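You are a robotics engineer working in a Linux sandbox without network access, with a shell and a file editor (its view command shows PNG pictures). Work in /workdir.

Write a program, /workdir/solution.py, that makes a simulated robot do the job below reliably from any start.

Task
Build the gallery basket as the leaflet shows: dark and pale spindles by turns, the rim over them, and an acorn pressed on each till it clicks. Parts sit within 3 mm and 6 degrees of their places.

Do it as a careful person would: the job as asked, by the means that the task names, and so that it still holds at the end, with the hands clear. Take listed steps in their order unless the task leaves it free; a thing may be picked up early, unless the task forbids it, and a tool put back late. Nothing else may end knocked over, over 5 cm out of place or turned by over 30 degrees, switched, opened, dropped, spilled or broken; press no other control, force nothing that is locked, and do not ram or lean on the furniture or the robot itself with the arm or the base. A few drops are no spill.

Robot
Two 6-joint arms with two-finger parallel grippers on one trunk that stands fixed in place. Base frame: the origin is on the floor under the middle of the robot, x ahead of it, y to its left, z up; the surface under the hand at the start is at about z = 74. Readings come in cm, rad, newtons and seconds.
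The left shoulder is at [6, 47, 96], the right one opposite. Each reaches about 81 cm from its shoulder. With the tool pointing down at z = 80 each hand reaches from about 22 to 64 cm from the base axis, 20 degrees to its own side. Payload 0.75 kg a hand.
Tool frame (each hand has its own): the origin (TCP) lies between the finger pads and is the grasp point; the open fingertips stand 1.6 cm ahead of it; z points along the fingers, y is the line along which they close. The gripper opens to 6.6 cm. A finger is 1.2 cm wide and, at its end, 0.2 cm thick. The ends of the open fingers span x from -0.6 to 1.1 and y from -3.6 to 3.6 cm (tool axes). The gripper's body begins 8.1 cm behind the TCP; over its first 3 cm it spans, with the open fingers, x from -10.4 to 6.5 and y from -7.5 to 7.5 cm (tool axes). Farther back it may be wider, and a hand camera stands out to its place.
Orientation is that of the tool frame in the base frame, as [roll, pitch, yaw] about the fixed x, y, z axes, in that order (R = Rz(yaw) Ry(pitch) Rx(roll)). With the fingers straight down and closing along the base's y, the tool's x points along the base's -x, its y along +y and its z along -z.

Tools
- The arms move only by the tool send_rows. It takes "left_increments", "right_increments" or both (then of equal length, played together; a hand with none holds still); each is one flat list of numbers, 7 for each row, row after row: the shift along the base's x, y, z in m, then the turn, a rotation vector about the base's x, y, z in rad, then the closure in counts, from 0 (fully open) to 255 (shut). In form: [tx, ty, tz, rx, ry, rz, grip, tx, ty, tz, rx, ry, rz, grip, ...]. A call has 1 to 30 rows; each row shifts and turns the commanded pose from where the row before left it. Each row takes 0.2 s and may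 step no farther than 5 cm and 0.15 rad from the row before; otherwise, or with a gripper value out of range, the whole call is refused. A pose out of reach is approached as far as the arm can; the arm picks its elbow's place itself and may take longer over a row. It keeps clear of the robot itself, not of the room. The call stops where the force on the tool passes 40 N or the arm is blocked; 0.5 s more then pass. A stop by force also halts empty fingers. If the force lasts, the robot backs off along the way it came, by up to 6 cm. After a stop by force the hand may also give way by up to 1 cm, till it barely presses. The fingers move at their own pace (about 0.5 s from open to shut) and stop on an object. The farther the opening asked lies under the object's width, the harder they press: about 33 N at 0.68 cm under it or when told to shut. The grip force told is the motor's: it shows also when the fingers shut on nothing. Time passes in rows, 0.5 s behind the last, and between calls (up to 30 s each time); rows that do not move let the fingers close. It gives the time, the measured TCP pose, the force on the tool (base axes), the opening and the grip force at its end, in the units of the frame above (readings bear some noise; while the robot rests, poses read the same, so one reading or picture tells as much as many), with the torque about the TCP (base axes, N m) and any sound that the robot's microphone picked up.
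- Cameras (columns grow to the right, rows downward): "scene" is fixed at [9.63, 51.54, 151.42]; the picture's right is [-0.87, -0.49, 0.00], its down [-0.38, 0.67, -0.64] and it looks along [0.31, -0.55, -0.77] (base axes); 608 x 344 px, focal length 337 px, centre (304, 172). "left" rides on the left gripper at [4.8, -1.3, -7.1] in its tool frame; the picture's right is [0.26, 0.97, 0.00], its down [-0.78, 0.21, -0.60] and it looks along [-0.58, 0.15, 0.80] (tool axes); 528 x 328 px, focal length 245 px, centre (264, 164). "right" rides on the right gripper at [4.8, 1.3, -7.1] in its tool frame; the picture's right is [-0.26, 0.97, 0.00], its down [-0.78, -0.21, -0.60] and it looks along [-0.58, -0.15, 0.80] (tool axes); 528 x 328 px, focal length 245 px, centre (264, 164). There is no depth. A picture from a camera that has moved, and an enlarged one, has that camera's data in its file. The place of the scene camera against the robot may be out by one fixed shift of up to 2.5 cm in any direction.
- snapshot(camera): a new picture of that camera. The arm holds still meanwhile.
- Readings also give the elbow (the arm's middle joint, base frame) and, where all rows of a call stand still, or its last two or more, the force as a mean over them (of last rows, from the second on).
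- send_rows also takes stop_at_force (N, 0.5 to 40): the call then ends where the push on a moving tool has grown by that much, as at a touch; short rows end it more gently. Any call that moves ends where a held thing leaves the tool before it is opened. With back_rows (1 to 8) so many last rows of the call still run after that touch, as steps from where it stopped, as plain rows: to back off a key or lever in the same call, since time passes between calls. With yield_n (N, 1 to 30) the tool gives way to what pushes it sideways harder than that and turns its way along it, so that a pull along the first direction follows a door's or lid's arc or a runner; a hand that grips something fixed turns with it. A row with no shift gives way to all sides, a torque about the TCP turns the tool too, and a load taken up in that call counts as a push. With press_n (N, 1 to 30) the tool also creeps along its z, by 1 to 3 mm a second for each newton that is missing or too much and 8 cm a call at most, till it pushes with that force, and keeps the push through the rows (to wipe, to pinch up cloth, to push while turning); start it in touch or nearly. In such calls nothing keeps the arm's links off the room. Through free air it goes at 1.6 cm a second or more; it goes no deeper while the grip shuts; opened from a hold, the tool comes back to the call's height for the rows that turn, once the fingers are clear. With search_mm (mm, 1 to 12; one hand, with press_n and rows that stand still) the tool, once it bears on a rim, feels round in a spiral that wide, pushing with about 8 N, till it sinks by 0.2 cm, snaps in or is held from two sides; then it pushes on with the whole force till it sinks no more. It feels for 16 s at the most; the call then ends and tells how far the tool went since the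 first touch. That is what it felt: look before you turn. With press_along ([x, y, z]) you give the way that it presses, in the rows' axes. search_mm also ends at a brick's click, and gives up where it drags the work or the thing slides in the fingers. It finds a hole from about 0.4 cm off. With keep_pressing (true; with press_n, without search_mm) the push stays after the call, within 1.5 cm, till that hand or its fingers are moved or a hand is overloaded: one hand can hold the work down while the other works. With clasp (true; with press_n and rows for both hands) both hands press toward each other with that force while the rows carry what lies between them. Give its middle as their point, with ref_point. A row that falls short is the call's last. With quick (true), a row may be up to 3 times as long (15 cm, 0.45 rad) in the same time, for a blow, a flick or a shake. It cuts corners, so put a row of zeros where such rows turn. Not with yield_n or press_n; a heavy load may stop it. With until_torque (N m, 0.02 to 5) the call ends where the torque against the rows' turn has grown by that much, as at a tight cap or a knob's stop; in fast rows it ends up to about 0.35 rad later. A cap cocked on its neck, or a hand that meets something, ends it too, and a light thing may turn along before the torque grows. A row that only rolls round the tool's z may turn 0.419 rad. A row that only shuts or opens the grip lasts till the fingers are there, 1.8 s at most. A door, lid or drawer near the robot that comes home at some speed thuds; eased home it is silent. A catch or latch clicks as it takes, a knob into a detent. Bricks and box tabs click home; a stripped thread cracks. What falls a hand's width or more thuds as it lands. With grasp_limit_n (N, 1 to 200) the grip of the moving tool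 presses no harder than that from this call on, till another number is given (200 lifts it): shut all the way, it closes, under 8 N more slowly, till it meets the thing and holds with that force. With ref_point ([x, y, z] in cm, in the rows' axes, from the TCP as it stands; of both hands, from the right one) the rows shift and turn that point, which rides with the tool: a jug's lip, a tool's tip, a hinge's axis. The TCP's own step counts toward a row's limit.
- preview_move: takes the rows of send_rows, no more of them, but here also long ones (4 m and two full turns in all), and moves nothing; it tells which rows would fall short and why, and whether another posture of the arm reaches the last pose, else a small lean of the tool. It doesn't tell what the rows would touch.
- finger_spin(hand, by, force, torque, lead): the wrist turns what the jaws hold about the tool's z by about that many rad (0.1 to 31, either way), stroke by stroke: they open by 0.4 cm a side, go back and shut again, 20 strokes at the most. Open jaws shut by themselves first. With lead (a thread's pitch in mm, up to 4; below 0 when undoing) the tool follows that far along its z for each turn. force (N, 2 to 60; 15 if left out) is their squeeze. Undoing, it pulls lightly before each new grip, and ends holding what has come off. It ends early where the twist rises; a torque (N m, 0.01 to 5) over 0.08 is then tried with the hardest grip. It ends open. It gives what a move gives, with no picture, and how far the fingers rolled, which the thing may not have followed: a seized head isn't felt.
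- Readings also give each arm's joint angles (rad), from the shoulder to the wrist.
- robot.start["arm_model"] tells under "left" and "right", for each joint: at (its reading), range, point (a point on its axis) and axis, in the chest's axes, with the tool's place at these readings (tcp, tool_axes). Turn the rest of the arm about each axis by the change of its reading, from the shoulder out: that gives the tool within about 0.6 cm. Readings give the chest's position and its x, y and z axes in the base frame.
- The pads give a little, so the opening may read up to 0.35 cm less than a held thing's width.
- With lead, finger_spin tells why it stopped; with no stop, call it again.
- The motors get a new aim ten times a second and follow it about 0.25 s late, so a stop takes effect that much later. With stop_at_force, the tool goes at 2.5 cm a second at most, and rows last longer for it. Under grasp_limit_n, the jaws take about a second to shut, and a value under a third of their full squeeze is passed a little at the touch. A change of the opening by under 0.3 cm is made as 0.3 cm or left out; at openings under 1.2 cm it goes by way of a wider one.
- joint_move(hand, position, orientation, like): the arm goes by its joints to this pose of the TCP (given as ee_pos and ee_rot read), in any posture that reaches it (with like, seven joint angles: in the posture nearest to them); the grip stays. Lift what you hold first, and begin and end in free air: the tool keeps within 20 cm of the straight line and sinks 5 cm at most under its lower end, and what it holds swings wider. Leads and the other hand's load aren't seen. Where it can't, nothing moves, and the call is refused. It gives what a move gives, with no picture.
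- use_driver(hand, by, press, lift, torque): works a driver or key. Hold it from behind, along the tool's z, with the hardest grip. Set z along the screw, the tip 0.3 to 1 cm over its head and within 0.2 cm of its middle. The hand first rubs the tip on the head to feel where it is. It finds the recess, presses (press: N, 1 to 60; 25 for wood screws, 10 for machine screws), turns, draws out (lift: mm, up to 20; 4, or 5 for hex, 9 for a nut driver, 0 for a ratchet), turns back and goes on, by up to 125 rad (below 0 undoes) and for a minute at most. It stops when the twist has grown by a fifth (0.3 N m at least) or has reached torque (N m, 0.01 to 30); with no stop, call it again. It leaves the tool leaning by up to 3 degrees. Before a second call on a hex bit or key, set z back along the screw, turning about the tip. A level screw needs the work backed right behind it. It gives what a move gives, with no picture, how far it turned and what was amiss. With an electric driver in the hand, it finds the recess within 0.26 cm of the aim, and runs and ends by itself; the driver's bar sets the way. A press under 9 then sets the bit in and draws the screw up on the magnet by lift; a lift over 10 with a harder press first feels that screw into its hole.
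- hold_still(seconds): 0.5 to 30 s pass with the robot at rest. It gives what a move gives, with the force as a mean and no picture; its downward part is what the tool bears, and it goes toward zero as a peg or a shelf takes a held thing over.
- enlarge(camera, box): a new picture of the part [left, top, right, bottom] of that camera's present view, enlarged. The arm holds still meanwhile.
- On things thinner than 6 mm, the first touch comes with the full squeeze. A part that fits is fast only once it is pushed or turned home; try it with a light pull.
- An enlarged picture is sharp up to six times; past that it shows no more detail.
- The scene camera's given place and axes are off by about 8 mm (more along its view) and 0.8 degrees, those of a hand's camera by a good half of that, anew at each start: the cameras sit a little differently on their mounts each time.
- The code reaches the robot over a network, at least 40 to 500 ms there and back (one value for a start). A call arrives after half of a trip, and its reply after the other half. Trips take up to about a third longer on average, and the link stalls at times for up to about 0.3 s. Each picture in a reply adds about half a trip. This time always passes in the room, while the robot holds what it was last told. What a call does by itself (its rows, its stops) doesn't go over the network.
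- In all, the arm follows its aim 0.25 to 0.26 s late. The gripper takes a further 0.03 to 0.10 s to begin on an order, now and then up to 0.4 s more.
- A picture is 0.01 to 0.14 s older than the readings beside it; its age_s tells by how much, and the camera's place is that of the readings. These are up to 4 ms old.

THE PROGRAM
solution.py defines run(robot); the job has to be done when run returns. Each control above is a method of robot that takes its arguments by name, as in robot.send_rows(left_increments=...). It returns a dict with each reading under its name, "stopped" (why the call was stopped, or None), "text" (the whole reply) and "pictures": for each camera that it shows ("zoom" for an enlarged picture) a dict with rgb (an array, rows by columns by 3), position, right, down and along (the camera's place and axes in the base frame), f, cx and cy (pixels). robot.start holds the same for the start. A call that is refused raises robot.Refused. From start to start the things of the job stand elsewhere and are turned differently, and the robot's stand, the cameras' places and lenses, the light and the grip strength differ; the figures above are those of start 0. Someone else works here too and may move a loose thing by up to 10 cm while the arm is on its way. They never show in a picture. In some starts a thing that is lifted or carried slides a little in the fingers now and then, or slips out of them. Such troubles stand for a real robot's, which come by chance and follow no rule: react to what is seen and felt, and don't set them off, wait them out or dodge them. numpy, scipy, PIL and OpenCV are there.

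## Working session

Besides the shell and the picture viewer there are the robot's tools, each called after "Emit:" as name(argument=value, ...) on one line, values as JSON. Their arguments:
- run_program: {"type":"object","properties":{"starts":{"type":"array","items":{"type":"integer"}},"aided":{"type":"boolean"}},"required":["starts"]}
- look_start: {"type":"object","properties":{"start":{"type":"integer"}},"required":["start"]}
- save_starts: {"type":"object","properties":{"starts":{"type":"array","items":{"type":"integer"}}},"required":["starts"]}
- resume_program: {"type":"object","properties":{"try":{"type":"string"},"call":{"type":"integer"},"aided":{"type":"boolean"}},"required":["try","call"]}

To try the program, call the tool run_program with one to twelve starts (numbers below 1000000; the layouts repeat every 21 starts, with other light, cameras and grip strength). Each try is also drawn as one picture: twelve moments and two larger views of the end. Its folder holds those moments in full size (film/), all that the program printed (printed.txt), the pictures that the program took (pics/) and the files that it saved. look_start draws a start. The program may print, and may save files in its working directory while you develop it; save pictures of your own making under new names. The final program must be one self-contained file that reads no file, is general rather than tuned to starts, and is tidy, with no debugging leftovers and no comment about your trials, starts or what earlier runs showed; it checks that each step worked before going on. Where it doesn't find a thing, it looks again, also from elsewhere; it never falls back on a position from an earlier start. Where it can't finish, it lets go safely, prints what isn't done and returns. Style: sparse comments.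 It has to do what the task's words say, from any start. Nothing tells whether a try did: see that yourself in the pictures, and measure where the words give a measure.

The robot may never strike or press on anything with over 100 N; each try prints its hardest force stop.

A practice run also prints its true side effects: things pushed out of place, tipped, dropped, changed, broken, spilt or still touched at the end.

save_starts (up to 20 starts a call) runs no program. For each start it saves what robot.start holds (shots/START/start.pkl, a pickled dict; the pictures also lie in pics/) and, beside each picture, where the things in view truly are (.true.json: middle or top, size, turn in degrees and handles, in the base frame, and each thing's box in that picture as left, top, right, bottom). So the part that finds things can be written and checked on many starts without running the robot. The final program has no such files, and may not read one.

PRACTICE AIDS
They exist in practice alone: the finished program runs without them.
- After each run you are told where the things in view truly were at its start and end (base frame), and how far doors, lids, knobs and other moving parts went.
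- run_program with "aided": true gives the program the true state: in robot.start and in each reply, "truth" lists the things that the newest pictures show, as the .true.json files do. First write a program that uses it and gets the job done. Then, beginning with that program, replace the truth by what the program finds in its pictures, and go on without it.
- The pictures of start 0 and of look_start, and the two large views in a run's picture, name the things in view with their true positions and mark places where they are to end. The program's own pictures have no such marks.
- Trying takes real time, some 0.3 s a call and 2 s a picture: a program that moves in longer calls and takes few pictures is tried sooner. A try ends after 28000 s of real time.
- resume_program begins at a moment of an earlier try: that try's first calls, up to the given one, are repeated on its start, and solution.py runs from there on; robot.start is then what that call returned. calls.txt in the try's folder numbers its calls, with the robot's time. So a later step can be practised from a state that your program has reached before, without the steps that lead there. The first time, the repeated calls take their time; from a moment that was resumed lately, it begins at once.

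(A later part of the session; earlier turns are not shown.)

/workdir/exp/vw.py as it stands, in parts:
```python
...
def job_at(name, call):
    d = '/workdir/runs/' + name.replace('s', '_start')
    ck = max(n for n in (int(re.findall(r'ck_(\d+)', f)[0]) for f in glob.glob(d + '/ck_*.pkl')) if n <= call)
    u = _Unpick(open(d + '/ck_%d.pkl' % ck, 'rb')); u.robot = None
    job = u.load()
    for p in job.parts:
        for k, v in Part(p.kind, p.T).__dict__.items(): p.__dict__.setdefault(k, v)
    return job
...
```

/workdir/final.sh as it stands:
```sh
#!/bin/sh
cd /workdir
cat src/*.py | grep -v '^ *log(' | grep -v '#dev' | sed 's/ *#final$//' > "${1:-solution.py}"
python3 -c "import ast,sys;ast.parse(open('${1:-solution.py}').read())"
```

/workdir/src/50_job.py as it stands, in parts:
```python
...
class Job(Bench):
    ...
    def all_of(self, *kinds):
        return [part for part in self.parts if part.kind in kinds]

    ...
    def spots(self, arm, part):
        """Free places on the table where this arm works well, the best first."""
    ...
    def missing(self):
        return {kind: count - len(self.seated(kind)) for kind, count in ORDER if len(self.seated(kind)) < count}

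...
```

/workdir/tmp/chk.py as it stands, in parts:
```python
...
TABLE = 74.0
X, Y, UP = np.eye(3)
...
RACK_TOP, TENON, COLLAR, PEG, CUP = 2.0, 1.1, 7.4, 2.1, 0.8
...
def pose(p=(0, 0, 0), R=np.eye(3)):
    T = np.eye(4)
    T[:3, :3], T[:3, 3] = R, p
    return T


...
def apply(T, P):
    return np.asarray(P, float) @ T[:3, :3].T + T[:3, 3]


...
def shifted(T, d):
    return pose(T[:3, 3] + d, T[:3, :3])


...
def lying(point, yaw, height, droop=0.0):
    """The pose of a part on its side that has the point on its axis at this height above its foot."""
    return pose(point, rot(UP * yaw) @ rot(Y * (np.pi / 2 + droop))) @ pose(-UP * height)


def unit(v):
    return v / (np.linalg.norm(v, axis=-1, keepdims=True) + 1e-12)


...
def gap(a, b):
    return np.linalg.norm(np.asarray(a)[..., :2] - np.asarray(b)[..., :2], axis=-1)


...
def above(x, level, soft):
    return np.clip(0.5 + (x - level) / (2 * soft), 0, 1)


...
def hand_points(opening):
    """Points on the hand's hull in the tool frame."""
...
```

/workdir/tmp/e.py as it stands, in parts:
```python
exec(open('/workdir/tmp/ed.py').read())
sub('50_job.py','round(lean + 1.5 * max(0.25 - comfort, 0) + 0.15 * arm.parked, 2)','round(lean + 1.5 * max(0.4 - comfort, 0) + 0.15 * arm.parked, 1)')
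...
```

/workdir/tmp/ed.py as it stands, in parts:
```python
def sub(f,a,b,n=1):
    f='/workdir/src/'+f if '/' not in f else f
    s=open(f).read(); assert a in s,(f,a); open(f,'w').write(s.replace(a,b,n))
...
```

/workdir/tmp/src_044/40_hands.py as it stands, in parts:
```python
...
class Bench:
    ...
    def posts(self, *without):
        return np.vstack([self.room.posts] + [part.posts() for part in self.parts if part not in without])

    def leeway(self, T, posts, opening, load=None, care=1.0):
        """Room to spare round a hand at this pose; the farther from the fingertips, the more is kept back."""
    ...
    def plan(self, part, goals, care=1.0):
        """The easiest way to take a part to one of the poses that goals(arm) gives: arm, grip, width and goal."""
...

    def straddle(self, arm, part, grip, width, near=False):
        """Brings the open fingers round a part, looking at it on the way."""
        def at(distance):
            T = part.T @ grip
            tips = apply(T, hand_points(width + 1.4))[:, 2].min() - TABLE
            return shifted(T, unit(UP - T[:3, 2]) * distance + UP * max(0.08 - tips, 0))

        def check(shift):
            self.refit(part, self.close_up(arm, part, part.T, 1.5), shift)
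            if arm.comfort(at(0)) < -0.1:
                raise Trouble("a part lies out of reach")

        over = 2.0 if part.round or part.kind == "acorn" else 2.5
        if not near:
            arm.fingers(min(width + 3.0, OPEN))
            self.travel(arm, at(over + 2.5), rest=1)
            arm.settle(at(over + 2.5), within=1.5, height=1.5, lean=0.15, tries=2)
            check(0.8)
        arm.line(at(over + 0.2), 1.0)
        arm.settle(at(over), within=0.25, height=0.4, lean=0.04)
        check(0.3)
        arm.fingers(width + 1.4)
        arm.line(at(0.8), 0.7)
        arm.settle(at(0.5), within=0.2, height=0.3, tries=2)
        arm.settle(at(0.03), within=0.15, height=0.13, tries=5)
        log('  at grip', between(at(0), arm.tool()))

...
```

```bash
cd /workdir && cat > tmp/e1.py <<'EOF'
exec(open('/workdir/tmp/ed.py').read())
sub('src/40_hands.py','''    def straddle(self, arm, part, grip, width, near=False):
        """Brings the open fingers round a part, looking at it on the way."""
        def at(distance):
            T = part.T @ grip
            tips = apply(T, hand_points(width + 1.4))[:, 2].min() - TABLE
            return shifted(T, unit(UP - T[:3, 2]) * distance + UP * max(0.08 - tips, 0))
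''','''    def way_in(self, T, posts, opening):
        """The side from which to come to a grip: on a slant if that is clear, else from straight above."""
        def tightest(way):
            return min(0, *(self.leeway(shifted(T, way * distance), posts, opening) for distance in (2.2, 3.4, 4.6)))
        return max((unit(UP - T[:3, 2]), UP), key=tightest)

    def straddle(self, arm, part, grip, width, near=False):
        """Brings the open fingers round a part, looking at it on the way."""
        way = self.way_in(part.T @ grip, self.posts(part), width + 1.4)
        log('  way in', way)

        def at(distance):
            T = part.T @ grip
            tips = apply(T, hand_points(width + 1.4))[:, 2].min() - TABLE
            return shifted(T, way * distance + UP * max(0.08 - tips, 0))
''')
EOF
python3 tmp/e1.py
cat > tmp/k3.py <<'EOF'
exec(open('/workdir/exp/vw.py').read())
import time
def log(*a): pass
job=job_at('044s150',885)
a=[p for p in job.all_of('acorn') if p.seat is None and gap(p.middle,(42.3,-29))<2][0]
a.T=lying(np.array([42.32-0.11*0.8,-28.95+0.8,75.06]),np.arctan2(.99,-.11),CUP)
way=job.plan(a,lambda arm:[pose(p) for p in job.spots(arm,a)])
arm,grip,width,goal=way
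T=a.T@grip; posts=job.posts(a)
print(T[:3,2],job.way_in(T,posts,width+1.4))
for w in (unit(UP-T[:3,2]),UP):
    print([round(job.leeway(shifted(T,w*d),posts,width+1.4),2) for d in (0,1,2.2,3.4,4.6)])
# how often would it change, over checkpoints of other runs
n=k=0
for s in (146,147,149,151,153,156):
    d='/workdir/runs/044_start%d'%s
    cks=sorted(int(re.findall(r'ck_(\d+)',f)[0]) for f in glob.glob(d+'/ck_*.pkl'))
    for ck in cks[::3]:
        job=job_at('044s%d'%s,ck)
        if job.site is None or any(x.load for x in job.arms): continue
        kind=next(iter(job.missing()),None)
        loose=[p for p in job.all_of(kind) if p.seat is None]
        for p in loose[:2]:
            w=job.plan(p,lambda arm:[p.T])
            if w:
                T=p.T@w[1]; wi=job.way_in(T,job.posts(p),w[2]+1.4); n+=1
                if wi is UP: k+=1; print(s,ck,p.kind,T[:3,2].round(2),[round(job.leeway(shifted(T,w_*4.6),job.posts(p),w[2]+1.4),2) for w_ in (unit(UP-T[:3,2]),UP)])
print(k,n)
EOF
time python3 tmp/k3.py
```

```text
[ 0.07 -0.64 -0.76] [0. 0. 1.]
[np.float64(0.75), np.float64(0.41), np.float64(0.01), np.float64(-0.39), np.float64(-0.79)]
[np.float64(0.75), np.float64(0.75), np.float64(0.75), np.float64(0.75), np.float64(0.75)]
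0 122
real	1m16.148s
user	1m15.992s
sys	0m0.129s
```

```bash
cd /workdir && cp -r src tmp/src_045 && ./final.sh && python3 tmp/lint.py; wc solution.py; grep -n "log(\|#dev\|#final\|Recorder\|checkpoint\|open(\|pickle\|truth\|droop" solution.py; grep -n "#" solution.py | cut -c1-170; sed -n 60,170p solution.py
```

```text
unused top ['run']
Trouble unused methods []
Chain unused methods []
View unused methods []
Fit unused methods []
Arm unused methods []
Calibration unused methods []
Part unused methods []
Room unused methods []
Bench unused methods []
Job unused methods []
unread attrs []
stray unused {'arm'}
 1876 11807 92079 solution.py
65:def lying(point, yaw, height, droop=0.0):
67:    return pose(point, rot(UP * yaw) @ rot(Y * (np.pi / 2 + droop))) @ pose(-UP * height)
198:    return np.log(rgb + 4.0) @ np.array([[1, 0, 1 / 3], [-1, 1, 1 / 3], [0, -1, 1 / 3]])
874:def levelled(T, droop=0.0):
875:    return lying(apply(T, UP * CUP), heading(T[:3, 2]), CUP, droop)
959:        fits = [self.fit([view], levelled(T, droop), spread, shift, axes=axes) for droop in (0, 0.25)]
25:# Poses are 4 x 4 matrices; a twist is a shift followed by a rotation vector.
171:# Turned parts as (radius, height) outlines, from the foot up.
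184:# Cross-sections of a finger: height along the tool, x from, x to, y from, y to (y beyond the jaw's opening).
187:# Kinds of edge: colour mix that falls outward across it (None: any change), colour inside, colour outside.
389:        # The seventh unknown is how far blur swells all outlines, in pixels.
543:# Doubt about an arm's errors: joint zeros, sag of four joints, base shift, camera shift and camera turn.
547:JOINT_STIFFNESS = np.array([4300, 26000, 22000, 1000, 3700, 1000])  # N cm per rad
747:        # A hand that sinks is drawn toward the shoulder, so the push leans away from it.
958:        # An acorn may have tipped onto its nose; it is handled as if it lay level, and rocks upright when it is stood up.
981:        # Leaflets are tent cards that lean back from their lower edge.
986:        # Where another kit begins on the right, parts too small to be seen may lie about.
992:BOLD = 0.4  # The share of the usual safety margins that is kept where there is no other way.
994:ASIDE = (0, 0.5, -0.5)  # Repeated looks at a thing come from these sides in turn.
1309:            # The part may have slid down in the fingers, so the table is felt for from well above.
1325:            # A blocked hand creeps away from the shoulder, so it starts a little short of the middle.
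1341:FAR = 68.5  # From this distance to the nearer shoulder on, few grips reach an acorn.
1342:CLICKED = 10  # An acorn that has clicked is pressed again only after this many vain presses on the others.
1343:PATIENCE, MOST_KNOCKS = 40, 5  # Steps without progress, and stops by force, after which the job is given up.
1785:            # An acorn that has clicked must be let go in any case, or the hand would lift the basket by it.

def on_table(x, y, yaw=0.0, height=0.0):
    return pose((x, y, TABLE + height), rot(UP * yaw))


def lying(point, yaw, height, droop=0.0):
    """The pose of a part on its side that has the point on its axis at this height above its foot."""
    return pose(point, rot(UP * yaw) @ rot(Y * (np.pi / 2 + droop))) @ pose(-UP * height)


def unit(v):
    return v / (np.linalg.norm(v, axis=-1, keepdims=True) + 1e-12)


def heading(v):
    return np.arctan2(v[1], v[0])


def toward(angle):
    return np.array([np.cos(angle), np.sin(angle), 0.0])


def wrap(angle, period=2 * np.pi):
    return (angle + period / 2) % period - period / 2


def gap(a, b):
    return np.linalg.norm(np.asarray(a)[..., :2] - np.asarray(b)[..., :2], axis=-1)


def turn_onto(a, b):
    axis = np.cross(a, b)
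    return rot(unit(axis) * np.arctan2(np.linalg.norm(axis), a @ b))


def circle(r, z, n):
    a = np.arange(n) * 2 * np.pi / n
    return np.c_[r * np.cos(a), r * np.sin(a), np.full(n, z)]


def hand_axes(azimuth, tilt):
    """Fingers down, leaning by tilt toward azimuth; the camera is on the side behind."""
    return rot(UP * azimuth) @ rot(-Y * tilt) @ np.diag([-1.0, 1.0, -1.0])


def tip_pose(tip, R):
    return pose(np.asarray(tip, float) - R @ TIP, R)


def read_pose(reply, side):
    return pose(reply[side + "_ee_pos"], Rotation.from_euler("xyz", reply[side + "_ee_rot"]).as_matrix())


def camera_pose(picture):
    axes = np.array([picture["right"], picture["down"], picture["along"]], float).T
    return pose(picture["position"], Rotation.from_matrix(axes).as_matrix())


class Chain:
    """Kinematics in the joints waist, shoulder, elbow, forearm roll, wrist pitch, wrist roll."""

    FLANGE = np.array([[0.0, 0.0, 1.0], [0.0, 1.0, 0.0], [-1.0, 0.0, 0.0]])

    def __init__(self, start, side):
        model, used = start["arm_model"][side], [0, 1, 3, 4, 5, 6]
        points, chest = np.array(model["point"])[used], np.array(start["chest position"], float)
        self.shoulder = chest + points[1]
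        self.upper, self.fore, self.hand = (np.linalg.norm(a - b) for a, b in (
            (points[2], points[1]), (points[4], points[2]), (np.array(model["tcp"]), points[4])))
        axes = Rotation.from_matrix(np.array(model["tool_axes"]).T).as_matrix()
        q = self.ik(pose(chest + model["tcp"], axes), np.zeros(6))
        self.limits = np.array(model["range"])[used]
        self.limits[1:3] += (q - np.array(model["at"])[used])[1:3, None]

    def fk(self, q, full=False):
        waist = rot(UP * q[0])
        fore = waist @ rot(Y * (q[1] + q[2] - np.pi / 2))
        rolled = fore @ rot(X * q[3])
        R = rolled @ rot(Y * q[4]) @ rot(X * q[5]) @ self.FLANGE
        elbow = self.shoulder + self.upper * (waist[:, 0] * np.sin(q[1]) + UP * np.cos(q[1]))
        wrist = elbow + self.fore * fore[:, 0]
        T = pose(wrist + self.hand * R[:, 2], R)
        if not full:
            return T
        axes = np.array([UP, waist[:, 1], waist[:, 1], fore[:, 0], rolled[:, 1], R[:, 2]])
        return T, axes, np.array([self.shoulder, self.shoulder, elbow, wrist, wrist, wrist])

    def jacobian(self, q, point):
        _, axes, points = self.fk(q, True)
        return np.vstack([np.cross(axes, point - points).T, axes.T])

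    def ik(self, T, near):
        d = T[:3, 3] - self.hand * T[:3, 2] - self.shoulder
        reach = np.linalg.norm(d)
        bend = np.arccos(np.clip((reach ** 2 - self.upper ** 2 - self.fore ** 2) / (2 * self.upper * self.fore), -1, 1))
        lean = np.arctan2(np.hypot(d[0], d[1]), d[2]) - np.arctan2(
            self.fore * np.sin(bend), self.upper + self.fore * np.cos(bend))
        W = (rot(UP * heading(d)) @ rot(Y * (lean + bend - np.pi / 2))).T @ T[:3, :3] @ self.FLANGE.T
        rolls = np.array([np.arctan2(W[1, 0], -W[2, 0]), np.arctan2(W[0, 1], W[0, 2])])
        pitch = np.arccos(np.clip(W[0, 0], -1, 1))
        if abs(wrap(rolls[0] - near[3])) > 2.4:
            rolls, pitch = rolls + np.pi, -pitch
        rolls = near[[3, 5]] + wrap(rolls - near[[3, 5]])
        return np.array([heading(d), lean, bend, rolls[0], pitch, rolls[1]])

    def comfort(self, q):
        """How far (rad) a posture is from joint limits, a stretched elbow and a straight wrist."""
        return min((q - self.limits[:, 0]).min(), (self.limits[:, 1] - q).min(), 3 * (self.limits[1, 1] - 0.04 - q[1]),
                   q[2] - 0.25, q[4] - 0.15, 1.75 - abs(q[3]))
```

```bash
cd /workdir && cat src/20_vision.py
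```

```text
# Turned parts as (radius, height) outlines, from the foot up.

DISH = np.array([(0, 0), (8.95, 0), (9.2, 0.25), (9.2, 1.55), (8.95, 1.8), (0, 1.8)])
RIM = np.array([(6.75, 0), (8.75, 0), (8.95, 0.2), (8.95, 1.0), (8.75, 1.2), (6.75, 1.2), (6.55, 1.0), (6.55, 0.2),
                (6.75, 0), (8.75, 0)])
ACORN = np.array([(0, 0), (0.8, 0), (0.94, 0.16), (0.94, 0.91), (0.82, 1.0), (0.84, 1.31), (0.7, 1.72), (0.55, 2.0),
                  (0.2, 2.25), (0, 2.39)])
SPINDLE = np.array([(0, 0), (0.27, 0), (0.39, 0.12), (0.39, 1.1), (0.74, 1.1), (0.74, 1.52), (0.52, 1.72), (0.66, 1.92),
                    (0.57, 2.27), (0.8, 2.85), (0.85, 3.12), (0.75, 4.11), (0.6, 5.21), (0.49, 6.0), (0.67, 6.41),
                    (0.58, 6.72), (0.74, 6.91), (0.74, 7.33), (0.39, 7.4), (0.39, 9.38), (0.27, 9.5), (0, 9.5)])
TABLE_TONE = np.array([-0.295, -0.19, 4.8])
HOLES = circle(HOLE_CIRCLE, 0.0, 8)

# Cross-sections of a finger: height along the tool, x from, x to, y from, y to (y beyond the jaw's opening).
FINGER = np.array([(1.6, -0.3, 0.85, 0.0, 0.3), (-4.6, -2.6, 2.4, 0.55, 2.5), (-6.6, -2.8, 2.6, 0.65, 2.7)])

# Kinds of edge: colour mix that falls outward across it (None: any change), colour inside, colour outside.
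EDGES = {"wood": ((1, 0, -1), "varnish", None), "hole": ((-1, 0, 0), None, "varnish"),
         "acorn": (None, "reddish", None), "pale": (None, "creamy", None), "dark": (None, "dim", None)}


def above(x, level, soft):
    return np.clip(0.5 + (x - level) / (2 * soft), 0, 1)


def tones(rgb):
    """Red against green, green against blue, and lightness."""
    return np.log(rgb + 4.0) @ np.array([[1, 0, 1 / 3], [-1, 1, 1 / 3], [0, -1, 1 / 3]])


def likeness(name, tone):
    a, b, light = np.moveaxis(tone, -1, 0)
    if name == "table":
        return above(-a - b, 0.25, 0.1)
    if name == "finger":
        return above(-light, -4.3, 0.15) * above(-abs(a + b), -0.3, 0.08)
    if name == "paper":
        return above(light, 4.9, 0.1) * above(-abs(a), -0.1, 0.04) * above(-abs(b), -0.13, 0.04)
    if name == "pale":
        return above(b, 0.2, 0.04) * above(b - a, 0.07, 0.04) * above(-a, -0.3, 0.04) * above(light, 4.1, 0.2)
    if name == "creamy":
        return above(b, 0.1, 0.04) * above(b - a, 0.06, 0.04) * above(light, 4.1, 0.2)
    if name == "dim":
        return above(a + b, 0.0, 0.1) * above(-light - 0.6 * (a + b), -4.97, 0.08)
    if name == "reddish":
        return above(a - b, 0.1, 0.08) * above(a, 0.08, 0.08)
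    red = above(a - b, 0.27, 0.08) * above(a, 0.33, 0.08)
    if name == "varnish":
        glare = above(a, -0.02, 0.06) * above(a - b, 0.02, 0.03) * above(light, 4.5, 0.1) * (1 - red)
        return np.maximum(likeness("wood", tone), glare)
    if name == "wood":
        return above(a, 0.21, 0.05) * above(b, 0.15, 0.05) * (1 - red)
    if name == "dark":
        return above(a, 0.17, 0.05) * above(b, 0.1, 0.05) * above(-light, -4.5, 0.15) * (1 - red)
    return red


class View:
    """A picture with its camera's pose and colour cast."""

    def __init__(self, picture, T, tool=None, opening=0.0, cast=0.0):
        self.rgb = np.ascontiguousarray(picture["rgb"], np.uint8)
        self.f, self.centre = picture["f"], np.array([picture["cx"], picture["cy"]]) - 0.5
        self.size = np.array(self.rgb.shape[1::-1])
        self.T, self.tool, self.opening, self.cast = T, tool, opening, cast
        self.dish = None

    @property
    def eye(self):
        return self.T[:3, 3]

    def project(self, P):
        C = (P - self.eye) @ self.T[:3, :3]
        return self.centre + self.f * C[..., :2] / np.maximum(C[..., 2:], 1e-3)

    def on_level(self, uv, z):
        uv = np.asarray(uv, float)
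        d = np.concatenate([(uv - self.centre) / self.f, np.ones(uv.shape[:-1] + (1,))], -1) @ self.T[:3, :3].T
        return self.eye + d * (z - self.eye[2]) / np.minimum(d[..., 2:], -1e-3)

    def scale(self, p):
        return self.f / max((p - self.eye) @ self.T[:3, 2], 1.0)

    def sample(self, uv):
        flat = np.clip(uv.reshape(-1, 2), -5, 5000).astype(np.float32)
        grid = np.resize(flat, (len(flat) // 1024 + 1, 1024, 2))
        out = cv2.remap(self.rgb, grid, None, cv2.INTER_LINEAR, borderMode=cv2.BORDER_REPLICATE)
        return out.reshape(-1, 3)[:len(flat)].reshape(uv.shape[:-1] + (3,)).astype(np.float32)

    def shows(self, name, rgb):
        return likeness(name, tones(rgb) - self.cast)

    def colour(self, name, P):
        return self.shows(name, self.sample(self.project(P)))

    def against_dish(self, P):
        """Which points well above the dish have it as their background."""
        if self.dish is None:
            return np.zeros(len(P), bool)
        return (P[:, 2] > TABLE + 4) & (gap(self.on_level(self.project(P), TABLE + 1.2), self.dish) < DISH_R + 0.8)

    def sees(self, P, border=2.0, margin=0.06):
        """Which points are in the picture and not behind the camera's own fingers."""
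        uv = self.project(P)
        seen = ((uv > border) & (uv < self.size - 1 - border)).all(-1)
        if self.tool is None or not seen.any():
            return seen
        back = inv(self.tool)
        eye, ends = apply(back, self.eye), apply(back, P[seen])
        clear = np.ones(len(ends), bool)
        for side in (1, -1):
            start, ray = eye * (1, side, 1) - Y * self.opening / 2, (ends - eye) * (1, side, 1)
            for normals, offsets in FINGER_SOLIDS:
                slope = ray @ normals.T
                cross = (offsets + margin - normals @ start) / np.where(abs(slope) < 1e-9, 1e-9, slope)
                enter = np.where(slope < 0, cross, 0).max(1)
                clear &= enter >= np.where(slope >= 0, cross, 0.985).min(1)
        seen[seen] = clear
        return seen


def finger_solids():
    solids = []
    for a, b in zip(FINGER, FINGER[1:]):
        normals, offsets = [UP, -UP], [a[0], -b[0]]
        for column, axis, sign in ((1, X, -1), (2, X, 1), (3, Y, -1), (4, Y, 1)):
            n = unit(sign * (axis - UP * (b[column] - a[column]) / (b[0] - a[0])))
            normals.append(n)
            offsets.append(n @ (axis * a[column] + UP * a[0]))
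        solids.append((np.array(normals), np.array(offsets)))
    return solids


FINGER_SOLIDS = finger_solids()


def outline(profile, eye, step):
    """Points and outward normals on the contour of a turned part, in its own frame."""
    rho, phi = np.hypot(eye[0], eye[1]) + 1e-6, heading(eye)
    d = np.diff(profile, axis=0)
    length = np.hypot(*d.T)
    n = np.c_[d[:, 1], -d[:, 0]] / length[:, None]
    level = profile[:-1, 0] * n[:, 0] - n[:, 1] * (eye[2] - profile[:-1, 1])
    rows = []
    for i, (r, z) in enumerate(profile[:-1]):
        if abs(level[i]) < abs(n[i, 0]) * rho:
            count = max(1, round(length[i] / step))
            along = profile[i] + d[i] * ((np.arange(count) + 0.5) / count)[:, None]
            rows.append(np.c_[along, np.tile(np.r_[np.arccos(level[i] / (n[i, 0] * rho)), n[i]], (count, 1))])
        if i and n[i - 1, 0] * n[i, 1] > n[i - 1, 1] * n[i, 0]:
            count = max(2, round(np.pi * r / step))
            a = (np.arange(count) + 0.5) * np.pi / count
            a = a[(n[i, 0] * rho * np.cos(a) > level[i]) != (n[i - 1, 0] * rho * np.cos(a) > level[i - 1])]
            e = unit(np.c_[np.full(len(a), eye[2] - z), r - rho * np.cos(a)])
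            rows.append(np.c_[np.tile((r, z), (len(a), 1)), a, e * np.sign(e @ (n[i] + n[i - 1]))[:, None]])
    r, z, a, nr, nz = np.tile(np.vstack(rows), (2, 1)).T
    a = phi + a * np.repeat([1, -1], len(a) // 2)
    P, N = np.c_[r * np.cos(a), r * np.sin(a), z], np.c_[nr * np.cos(a), nr * np.sin(a), nz]
    if profile[0, 0] > 0:
        return P, N
    heights = np.arange(0.02, profile[-1, 1], 0.06)
    rise = np.where(abs(z - eye[2]) < 1e-6, 1e-6, z - eye[2])
    passing = eye[:2] + (P - eye)[:, None, :2] * ((heights - eye[2]) / rise[:, None])[..., None]
    free = (np.linalg.norm(passing, axis=2) > np.interp(heights, profile[:, 1], profile[:, 0]) - 0.015).all(1)
    return P[free], N[free]


def bores(eye, top, radius, chamfer, which):
    """The visible edge of the dark part of chamfered holes."""
    out = circle(1.0, 0.0, 14)
    centres = np.repeat(HOLES[list(which)], len(out), 0) + UP * top
    out = np.tile(out, (len(which), 1))
    P = centres + out * radius - UP * chamfer
    ray = eye - P
    covered = np.linalg.norm(out * radius + ray * (1, 1, 0) * chamfer / np.maximum(ray[:, 2:], 0.1), axis=1) > radius + chamfer
    N = unit(np.cross(ray, np.cross(UP, out)))
    return P[~covered], (N * np.sign((N * out).sum(1))[:, None])[~covered]


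def past_rim(eye, P):
    """Which points the rim does not hide, all in its own frame."""
    radii = [gap(eye + (P - eye) * (z - eye[2]) / (P[:, 2:] - eye[2]), (0, 0)) for z in (0, RIM_TOP)]
    return (np.max(radii, 0) < RIM_IN - 0.15) | (np.min(radii, 0) > RIM_OUT + 0.15)


def round_model(kind, holes=range(8)):
    profile, bore = (DISH, (DISH_TOP, 0.39, 0.11)) if kind == "dish" else (RIM, (RIM_TOP, 0.42, 0.15))
    return lambda eye, step: [outline(profile, eye, step) + ("wood",)] + (
        [bores(eye, *bore, holes) + ("hole",)] if len(holes) else [])


def seek_edges(view, uv, normal, kind, reach):
    """Offset (px) of the likeliest edge along each normal, and whether there is one."""
    mix, inside, outside = EDGES[kind]
    s = np.arange(-np.ceil(reach) - 3, np.ceil(reach) + 3.1, 0.5)
    line = uv[:, None] + normal[:, None] * s[:, None]
    side = normal[:, None, ::-1] * (0.8, -0.8)
    rgb = sum(view.sample(line + k * side) for k in (-1, 0, 1)) / 3
    fall = rgb[:, 3:-7] - rgb[:, 7:-3]
    fall = np.linalg.norm(fall, axis=2) if mix is None else fall @ np.array(mix, np.float32)
    score = fall * np.exp(-0.5 * (s[5:-5] / (1.2 * reach)) ** 2)
    if inside:
        share = view.shows(inside, rgb)
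        score = score * np.maximum(share[:, :-10], share[:, 2:-8])
    score = score * (view.shows(outside, rgb[:, 10:]) if outside else 1 - 0.85 * share[:, 10:])
    peak = np.zeros(fall.shape, bool)
    peak[:, 1:-1] = (fall[:, 1:-1] >= fall[:, :-2]) & (fall[:, 1:-1] > fall[:, 2:])
    rows, best = np.arange(len(uv)), np.clip((score * peak).argmax(1), 1, fall.shape[1] - 2)
    a, b, c = (fall[rows, best + k] for k in (-1, 0, 1))
    offset = s[best + 5] + 0.25 * np.clip((a - c) / np.minimum(a - 2 * b + c, -1e-6), -1, 1)
    return offset, (score * peak)[rows, best] > 7


class Fit:
    """A pose fitted to edges in some views. Spread is the doubt about the first guess, in the given axes."""

    def __init__(self, views, model, T, spread, reach, axes=np.eye(3)):
        self.T, guess = T, T
        # The seventh unknown is how far blur swells all outlines, in pixels.
        prior = np.eye(7)
        prior[:6, :6] = np.kron(np.eye(2), axes.T) / np.array(spread, float)[:, None]
        finest = max(view.scale(T[:3, 3]) for view in views)
        reaches = [2.5, 2.5]
        while reaches[0] < reach * finest:
            reaches.insert(0, min(reaches[0] * 1.7, reach * finest))
        self.share, self.count, self.doubt = 0.0, 0, np.eye(6)
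        for pixels in reaches:
            J, miss, tried = self.measure(views, model, pixels, finest)
            if len(miss) < 6:
                return
            step, pull = np.zeros(7), prior @ np.r_[between(self.T, guess), 0]
            for soft in (1.0, 0.5, 0.3, 0.2, 0.2, 0.2):
                weight = 1 / (1 + ((miss - J @ step) / (soft * pixels)) ** 2) ** 2 / (0.4 * pixels) ** 2
                information = J.T @ (J * weight[:, None]) + prior.T @ prior
                step = np.linalg.solve(information, J.T @ (weight * miss) + prior.T @ pull)
            self.T = nudge(self.T, step[:6])
        self.doubt = np.linalg.inv(information)[:6, :6]
        self.count = int((abs(miss - J @ step) < 1.0).sum())
        self.share = self.count / tried
        self.swell = step[6]  #dev

    def doubt_at(self, point):
        """The level doubt (cm) about a point that rides along."""
        carry = np.c_[np.eye(3), np.cross(np.eye(3), point - self.T[:3, 3]).T][:2]
        return np.sqrt(np.trace(carry @ self.doubt @ carry.T))

    def measure(self, views, model, pixels, finest):
        rows, misses, tried = [np.zeros((0, 6))], [np.zeros(0)], 1
        for view in views:
            scale = view.scale(self.T[:3, 3])
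            for P, N, kind in model(apply(inv(self.T), view.eye), 3.0 / scale):
                P, N = apply(self.T, P), N @ self.T[:3, :3].T
                seen = view.sees(P, border=4.0) & ~(view.against_dish(P) & (kind == "wood"))
                if not seen.any():
                    continue
                P, N = P[seen], N[seen]
                flat = (N @ view.T[:3, :3])[:, :2]
                reach = max(2.5, pixels * scale / finest)
                if kind == "hole":
                    reach = min(reach, 0.35 * scale + 1)
                offset, found = seek_edges(view, view.project(P), unit(flat), kind, reach)
                gain = view.f / ((P - view.eye) @ view.T[:3, 2]) / np.linalg.norm(flat, axis=1)
                rows.append((np.c_[N, np.cross(P - self.T[:3, 3], N)] * gain[:, None])[found])
                misses.append(offset[found])
                tried += len(P)
        misses = np.concatenate(misses)
        return np.c_[np.vstack(rows), np.ones(len(misses))], misses, tried


def table_grid(step, height=0.0):
    x, y = np.meshgrid(np.arange(14, 86, step), np.arange(-66, 66, step), indexing="ij")
    return np.stack([x, y, np.full(x.shape, TABLE + height)], -1)


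def spot_round(view, kind):
    """Rough place of the dish or the rim lying on the table, and how well it matches."""
    grid = table_grid(0.5, 1.2)
    seen = view.sees(grid) & (gap(grid, view.eye) < 2.5 * (view.eye[2] - TABLE))
    wood, table = (view.colour(name, grid) * seen for name in ("wood", "table"))
    r = np.hypot(*np.mgrid[-13:13.1:0.5, -13:13.1:0.5])
    zones = ((r > 6.8) & (r < 8.8), (r < 5.8), (r > 10.2) & (r < 12.2))
    wanted = (wood - table, wood - table if kind == "dish" else table - wood, table - wood)
    score = np.min([cv2.filter2D(image.astype(np.float32), -1, (zone / zone.sum()).astype(np.float32))
                    for image, zone in zip(wanted, zones)], 0)
    best = np.unravel_index(ndimage.uniform_filter(score, 3).argmax(), score.shape)
    return on_table(*grid[best][:2]), score[best]


def fit_round(view, kind, T, shift, lean):
    """Fits the dish or the rim from a rough guess, finding its turn from its holes."""
    spread = [shift] * 3 + [lean, lean, 1e-3]
    T = Fit([view], round_model(kind, ()), T, spread, min(shift * 1.5, 2.0)).T
    turns = np.radians(np.arange(-22.5, 22.5, 0.75))
    top = (DISH_TOP if kind == "dish" else RIM_TOP) - 0.15
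    P = np.array([apply(T, HOLES @ rot(UP * turn).T + UP * top) for turn in turns])
    red, seen = view.sample(view.project(P))[..., 0], view.sees(P)
    shade = ((red - np.median(red, 0)) * seen).sum(1)
    return Fit([view], round_model(kind), T @ pose(R=rot(UP * turns[shade.argmin()])), spread[:5] + [0.05], 0.3)


def columns(views, kind, grid):
    """How well an upright spindle would stand out from its background at each place of the grid."""
    total, count = np.zeros(grid.shape[:-1]), np.zeros(grid.shape[:-1])
    for view in views:
        side = 1.4 * unit(np.cross(grid - view.eye, UP))
        for height in (4, 5.5, 7, 8.2, 9.5):
            P = grid + UP * height
            seen = view.sees(P, margin=0.2)
            total += seen * view.colour(kind, P) * (1 - (view.colour(kind, P + side) + view.colour(kind, P - side)) / 2)
            count += seen
    return total / (count + 1)


def peaks(score, grid, apart, least):
    found = []
    for i in np.argsort(-score, None)[:(score > least).sum()]:
        p = grid.reshape(-1, 3)[i]
        if all(gap(p, other) > apart for other, _ in found):
            found.append((p, score.flat[i]))
    return found


def consensus(views, name, grid):
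    """The share of views in which each point shows this colour."""
    seen = np.array([view.sees(grid, margin=0.3) for view in views])
    return (seen * [view.colour(name, grid) for view in views]).sum(0) / (seen.sum(0) + 0.5)


def find_rack(views, kind, others=()):
    """The feet of four spindles of one colour that stand in a row, away from the other feet."""
    grid = table_grid(0.5)[16:-16, 24:-16]
    score = columns(views, kind, grid)
    for foot in others:
        score[gap(grid, foot) < 7] = 0
    steps = np.arange(4)[:, None] * 5.0
    rows = np.array([p + steps * toward(a) for p, _ in peaks(score, grid, 3.0, 0.15)[:6] for a in np.arange(0, 6.28, 0.02)])
    if len(rows):
        votes = ndimage.map_coordinates(score, (2 * (rows - grid[0, 0])).T[:2], order=1)
        best = (votes.sum(0) + votes.min(0)).argmax()
        log('rack', kind, votes[:, best], rows[best][[0, 3], :2].ravel())
        if np.sort(votes[:, best])[1] > 0.2:
            return rows[best]
    raise Trouble("the rack of %s spindles is not to be seen" % kind)


def find_acorns(views):
    grid = table_grid(0.4, 0.9)
    return peaks(ndimage.uniform_filter(consensus(views, "acorn", grid), 3), grid, 2.0, 0.4)


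def find_standing(views, kind):
    grid = table_grid(0.5)
    return [pose(p + UP * (RACK_TOP - TENON)) for p, _ in peaks(columns(views, kind, grid), grid, 3.0, 0.45)]


def find_fallen(views, kind, level):
    """Poses of spindles that lie on their side at this level, with either end as the foot."""
    grid = table_grid(0.25, level + 0.8)
    colour = consensus(views, kind, grid).astype(np.float32)
    x, y = np.mgrid[-7:7.1:0.25, -7:7.1:0.25]
    yaws, scores = np.arange(0, np.pi, np.pi / 24), []
    for yaw in yaws:
        u, v = x * np.cos(yaw) + y * np.sin(yaw), y * np.cos(yaw) - x * np.sin(yaw)
        zones = [(abs(u - mid) < 1.4) & (abs(v) < 0.35) for mid in (-2.8, 0, 2.8)] + [
            (abs(u) < 4) & (abs(v - side) < 0.3) for side in (-1.7, 1.7)] + [(abs(abs(u) - 6.2) < 0.6) & (abs(v) < 0.35)]
        means = [cv2.filter2D(colour, -1, (zone / zone.sum()).astype(np.float32)) for zone in zones]
        scores.append((np.min(means[:3], 0) + np.mean(means[:3], 0)) / 2 - np.max(means[3:], 0))
    best = yaws[np.argmax(scores, 0)]
    return [lying(p, best.flat[gap(grid, p).argmin()], SPINDLE[-1, 1] / 2) for p, _ in peaks(np.max(scores, 0), grid, 5.0, 0.3)]
```

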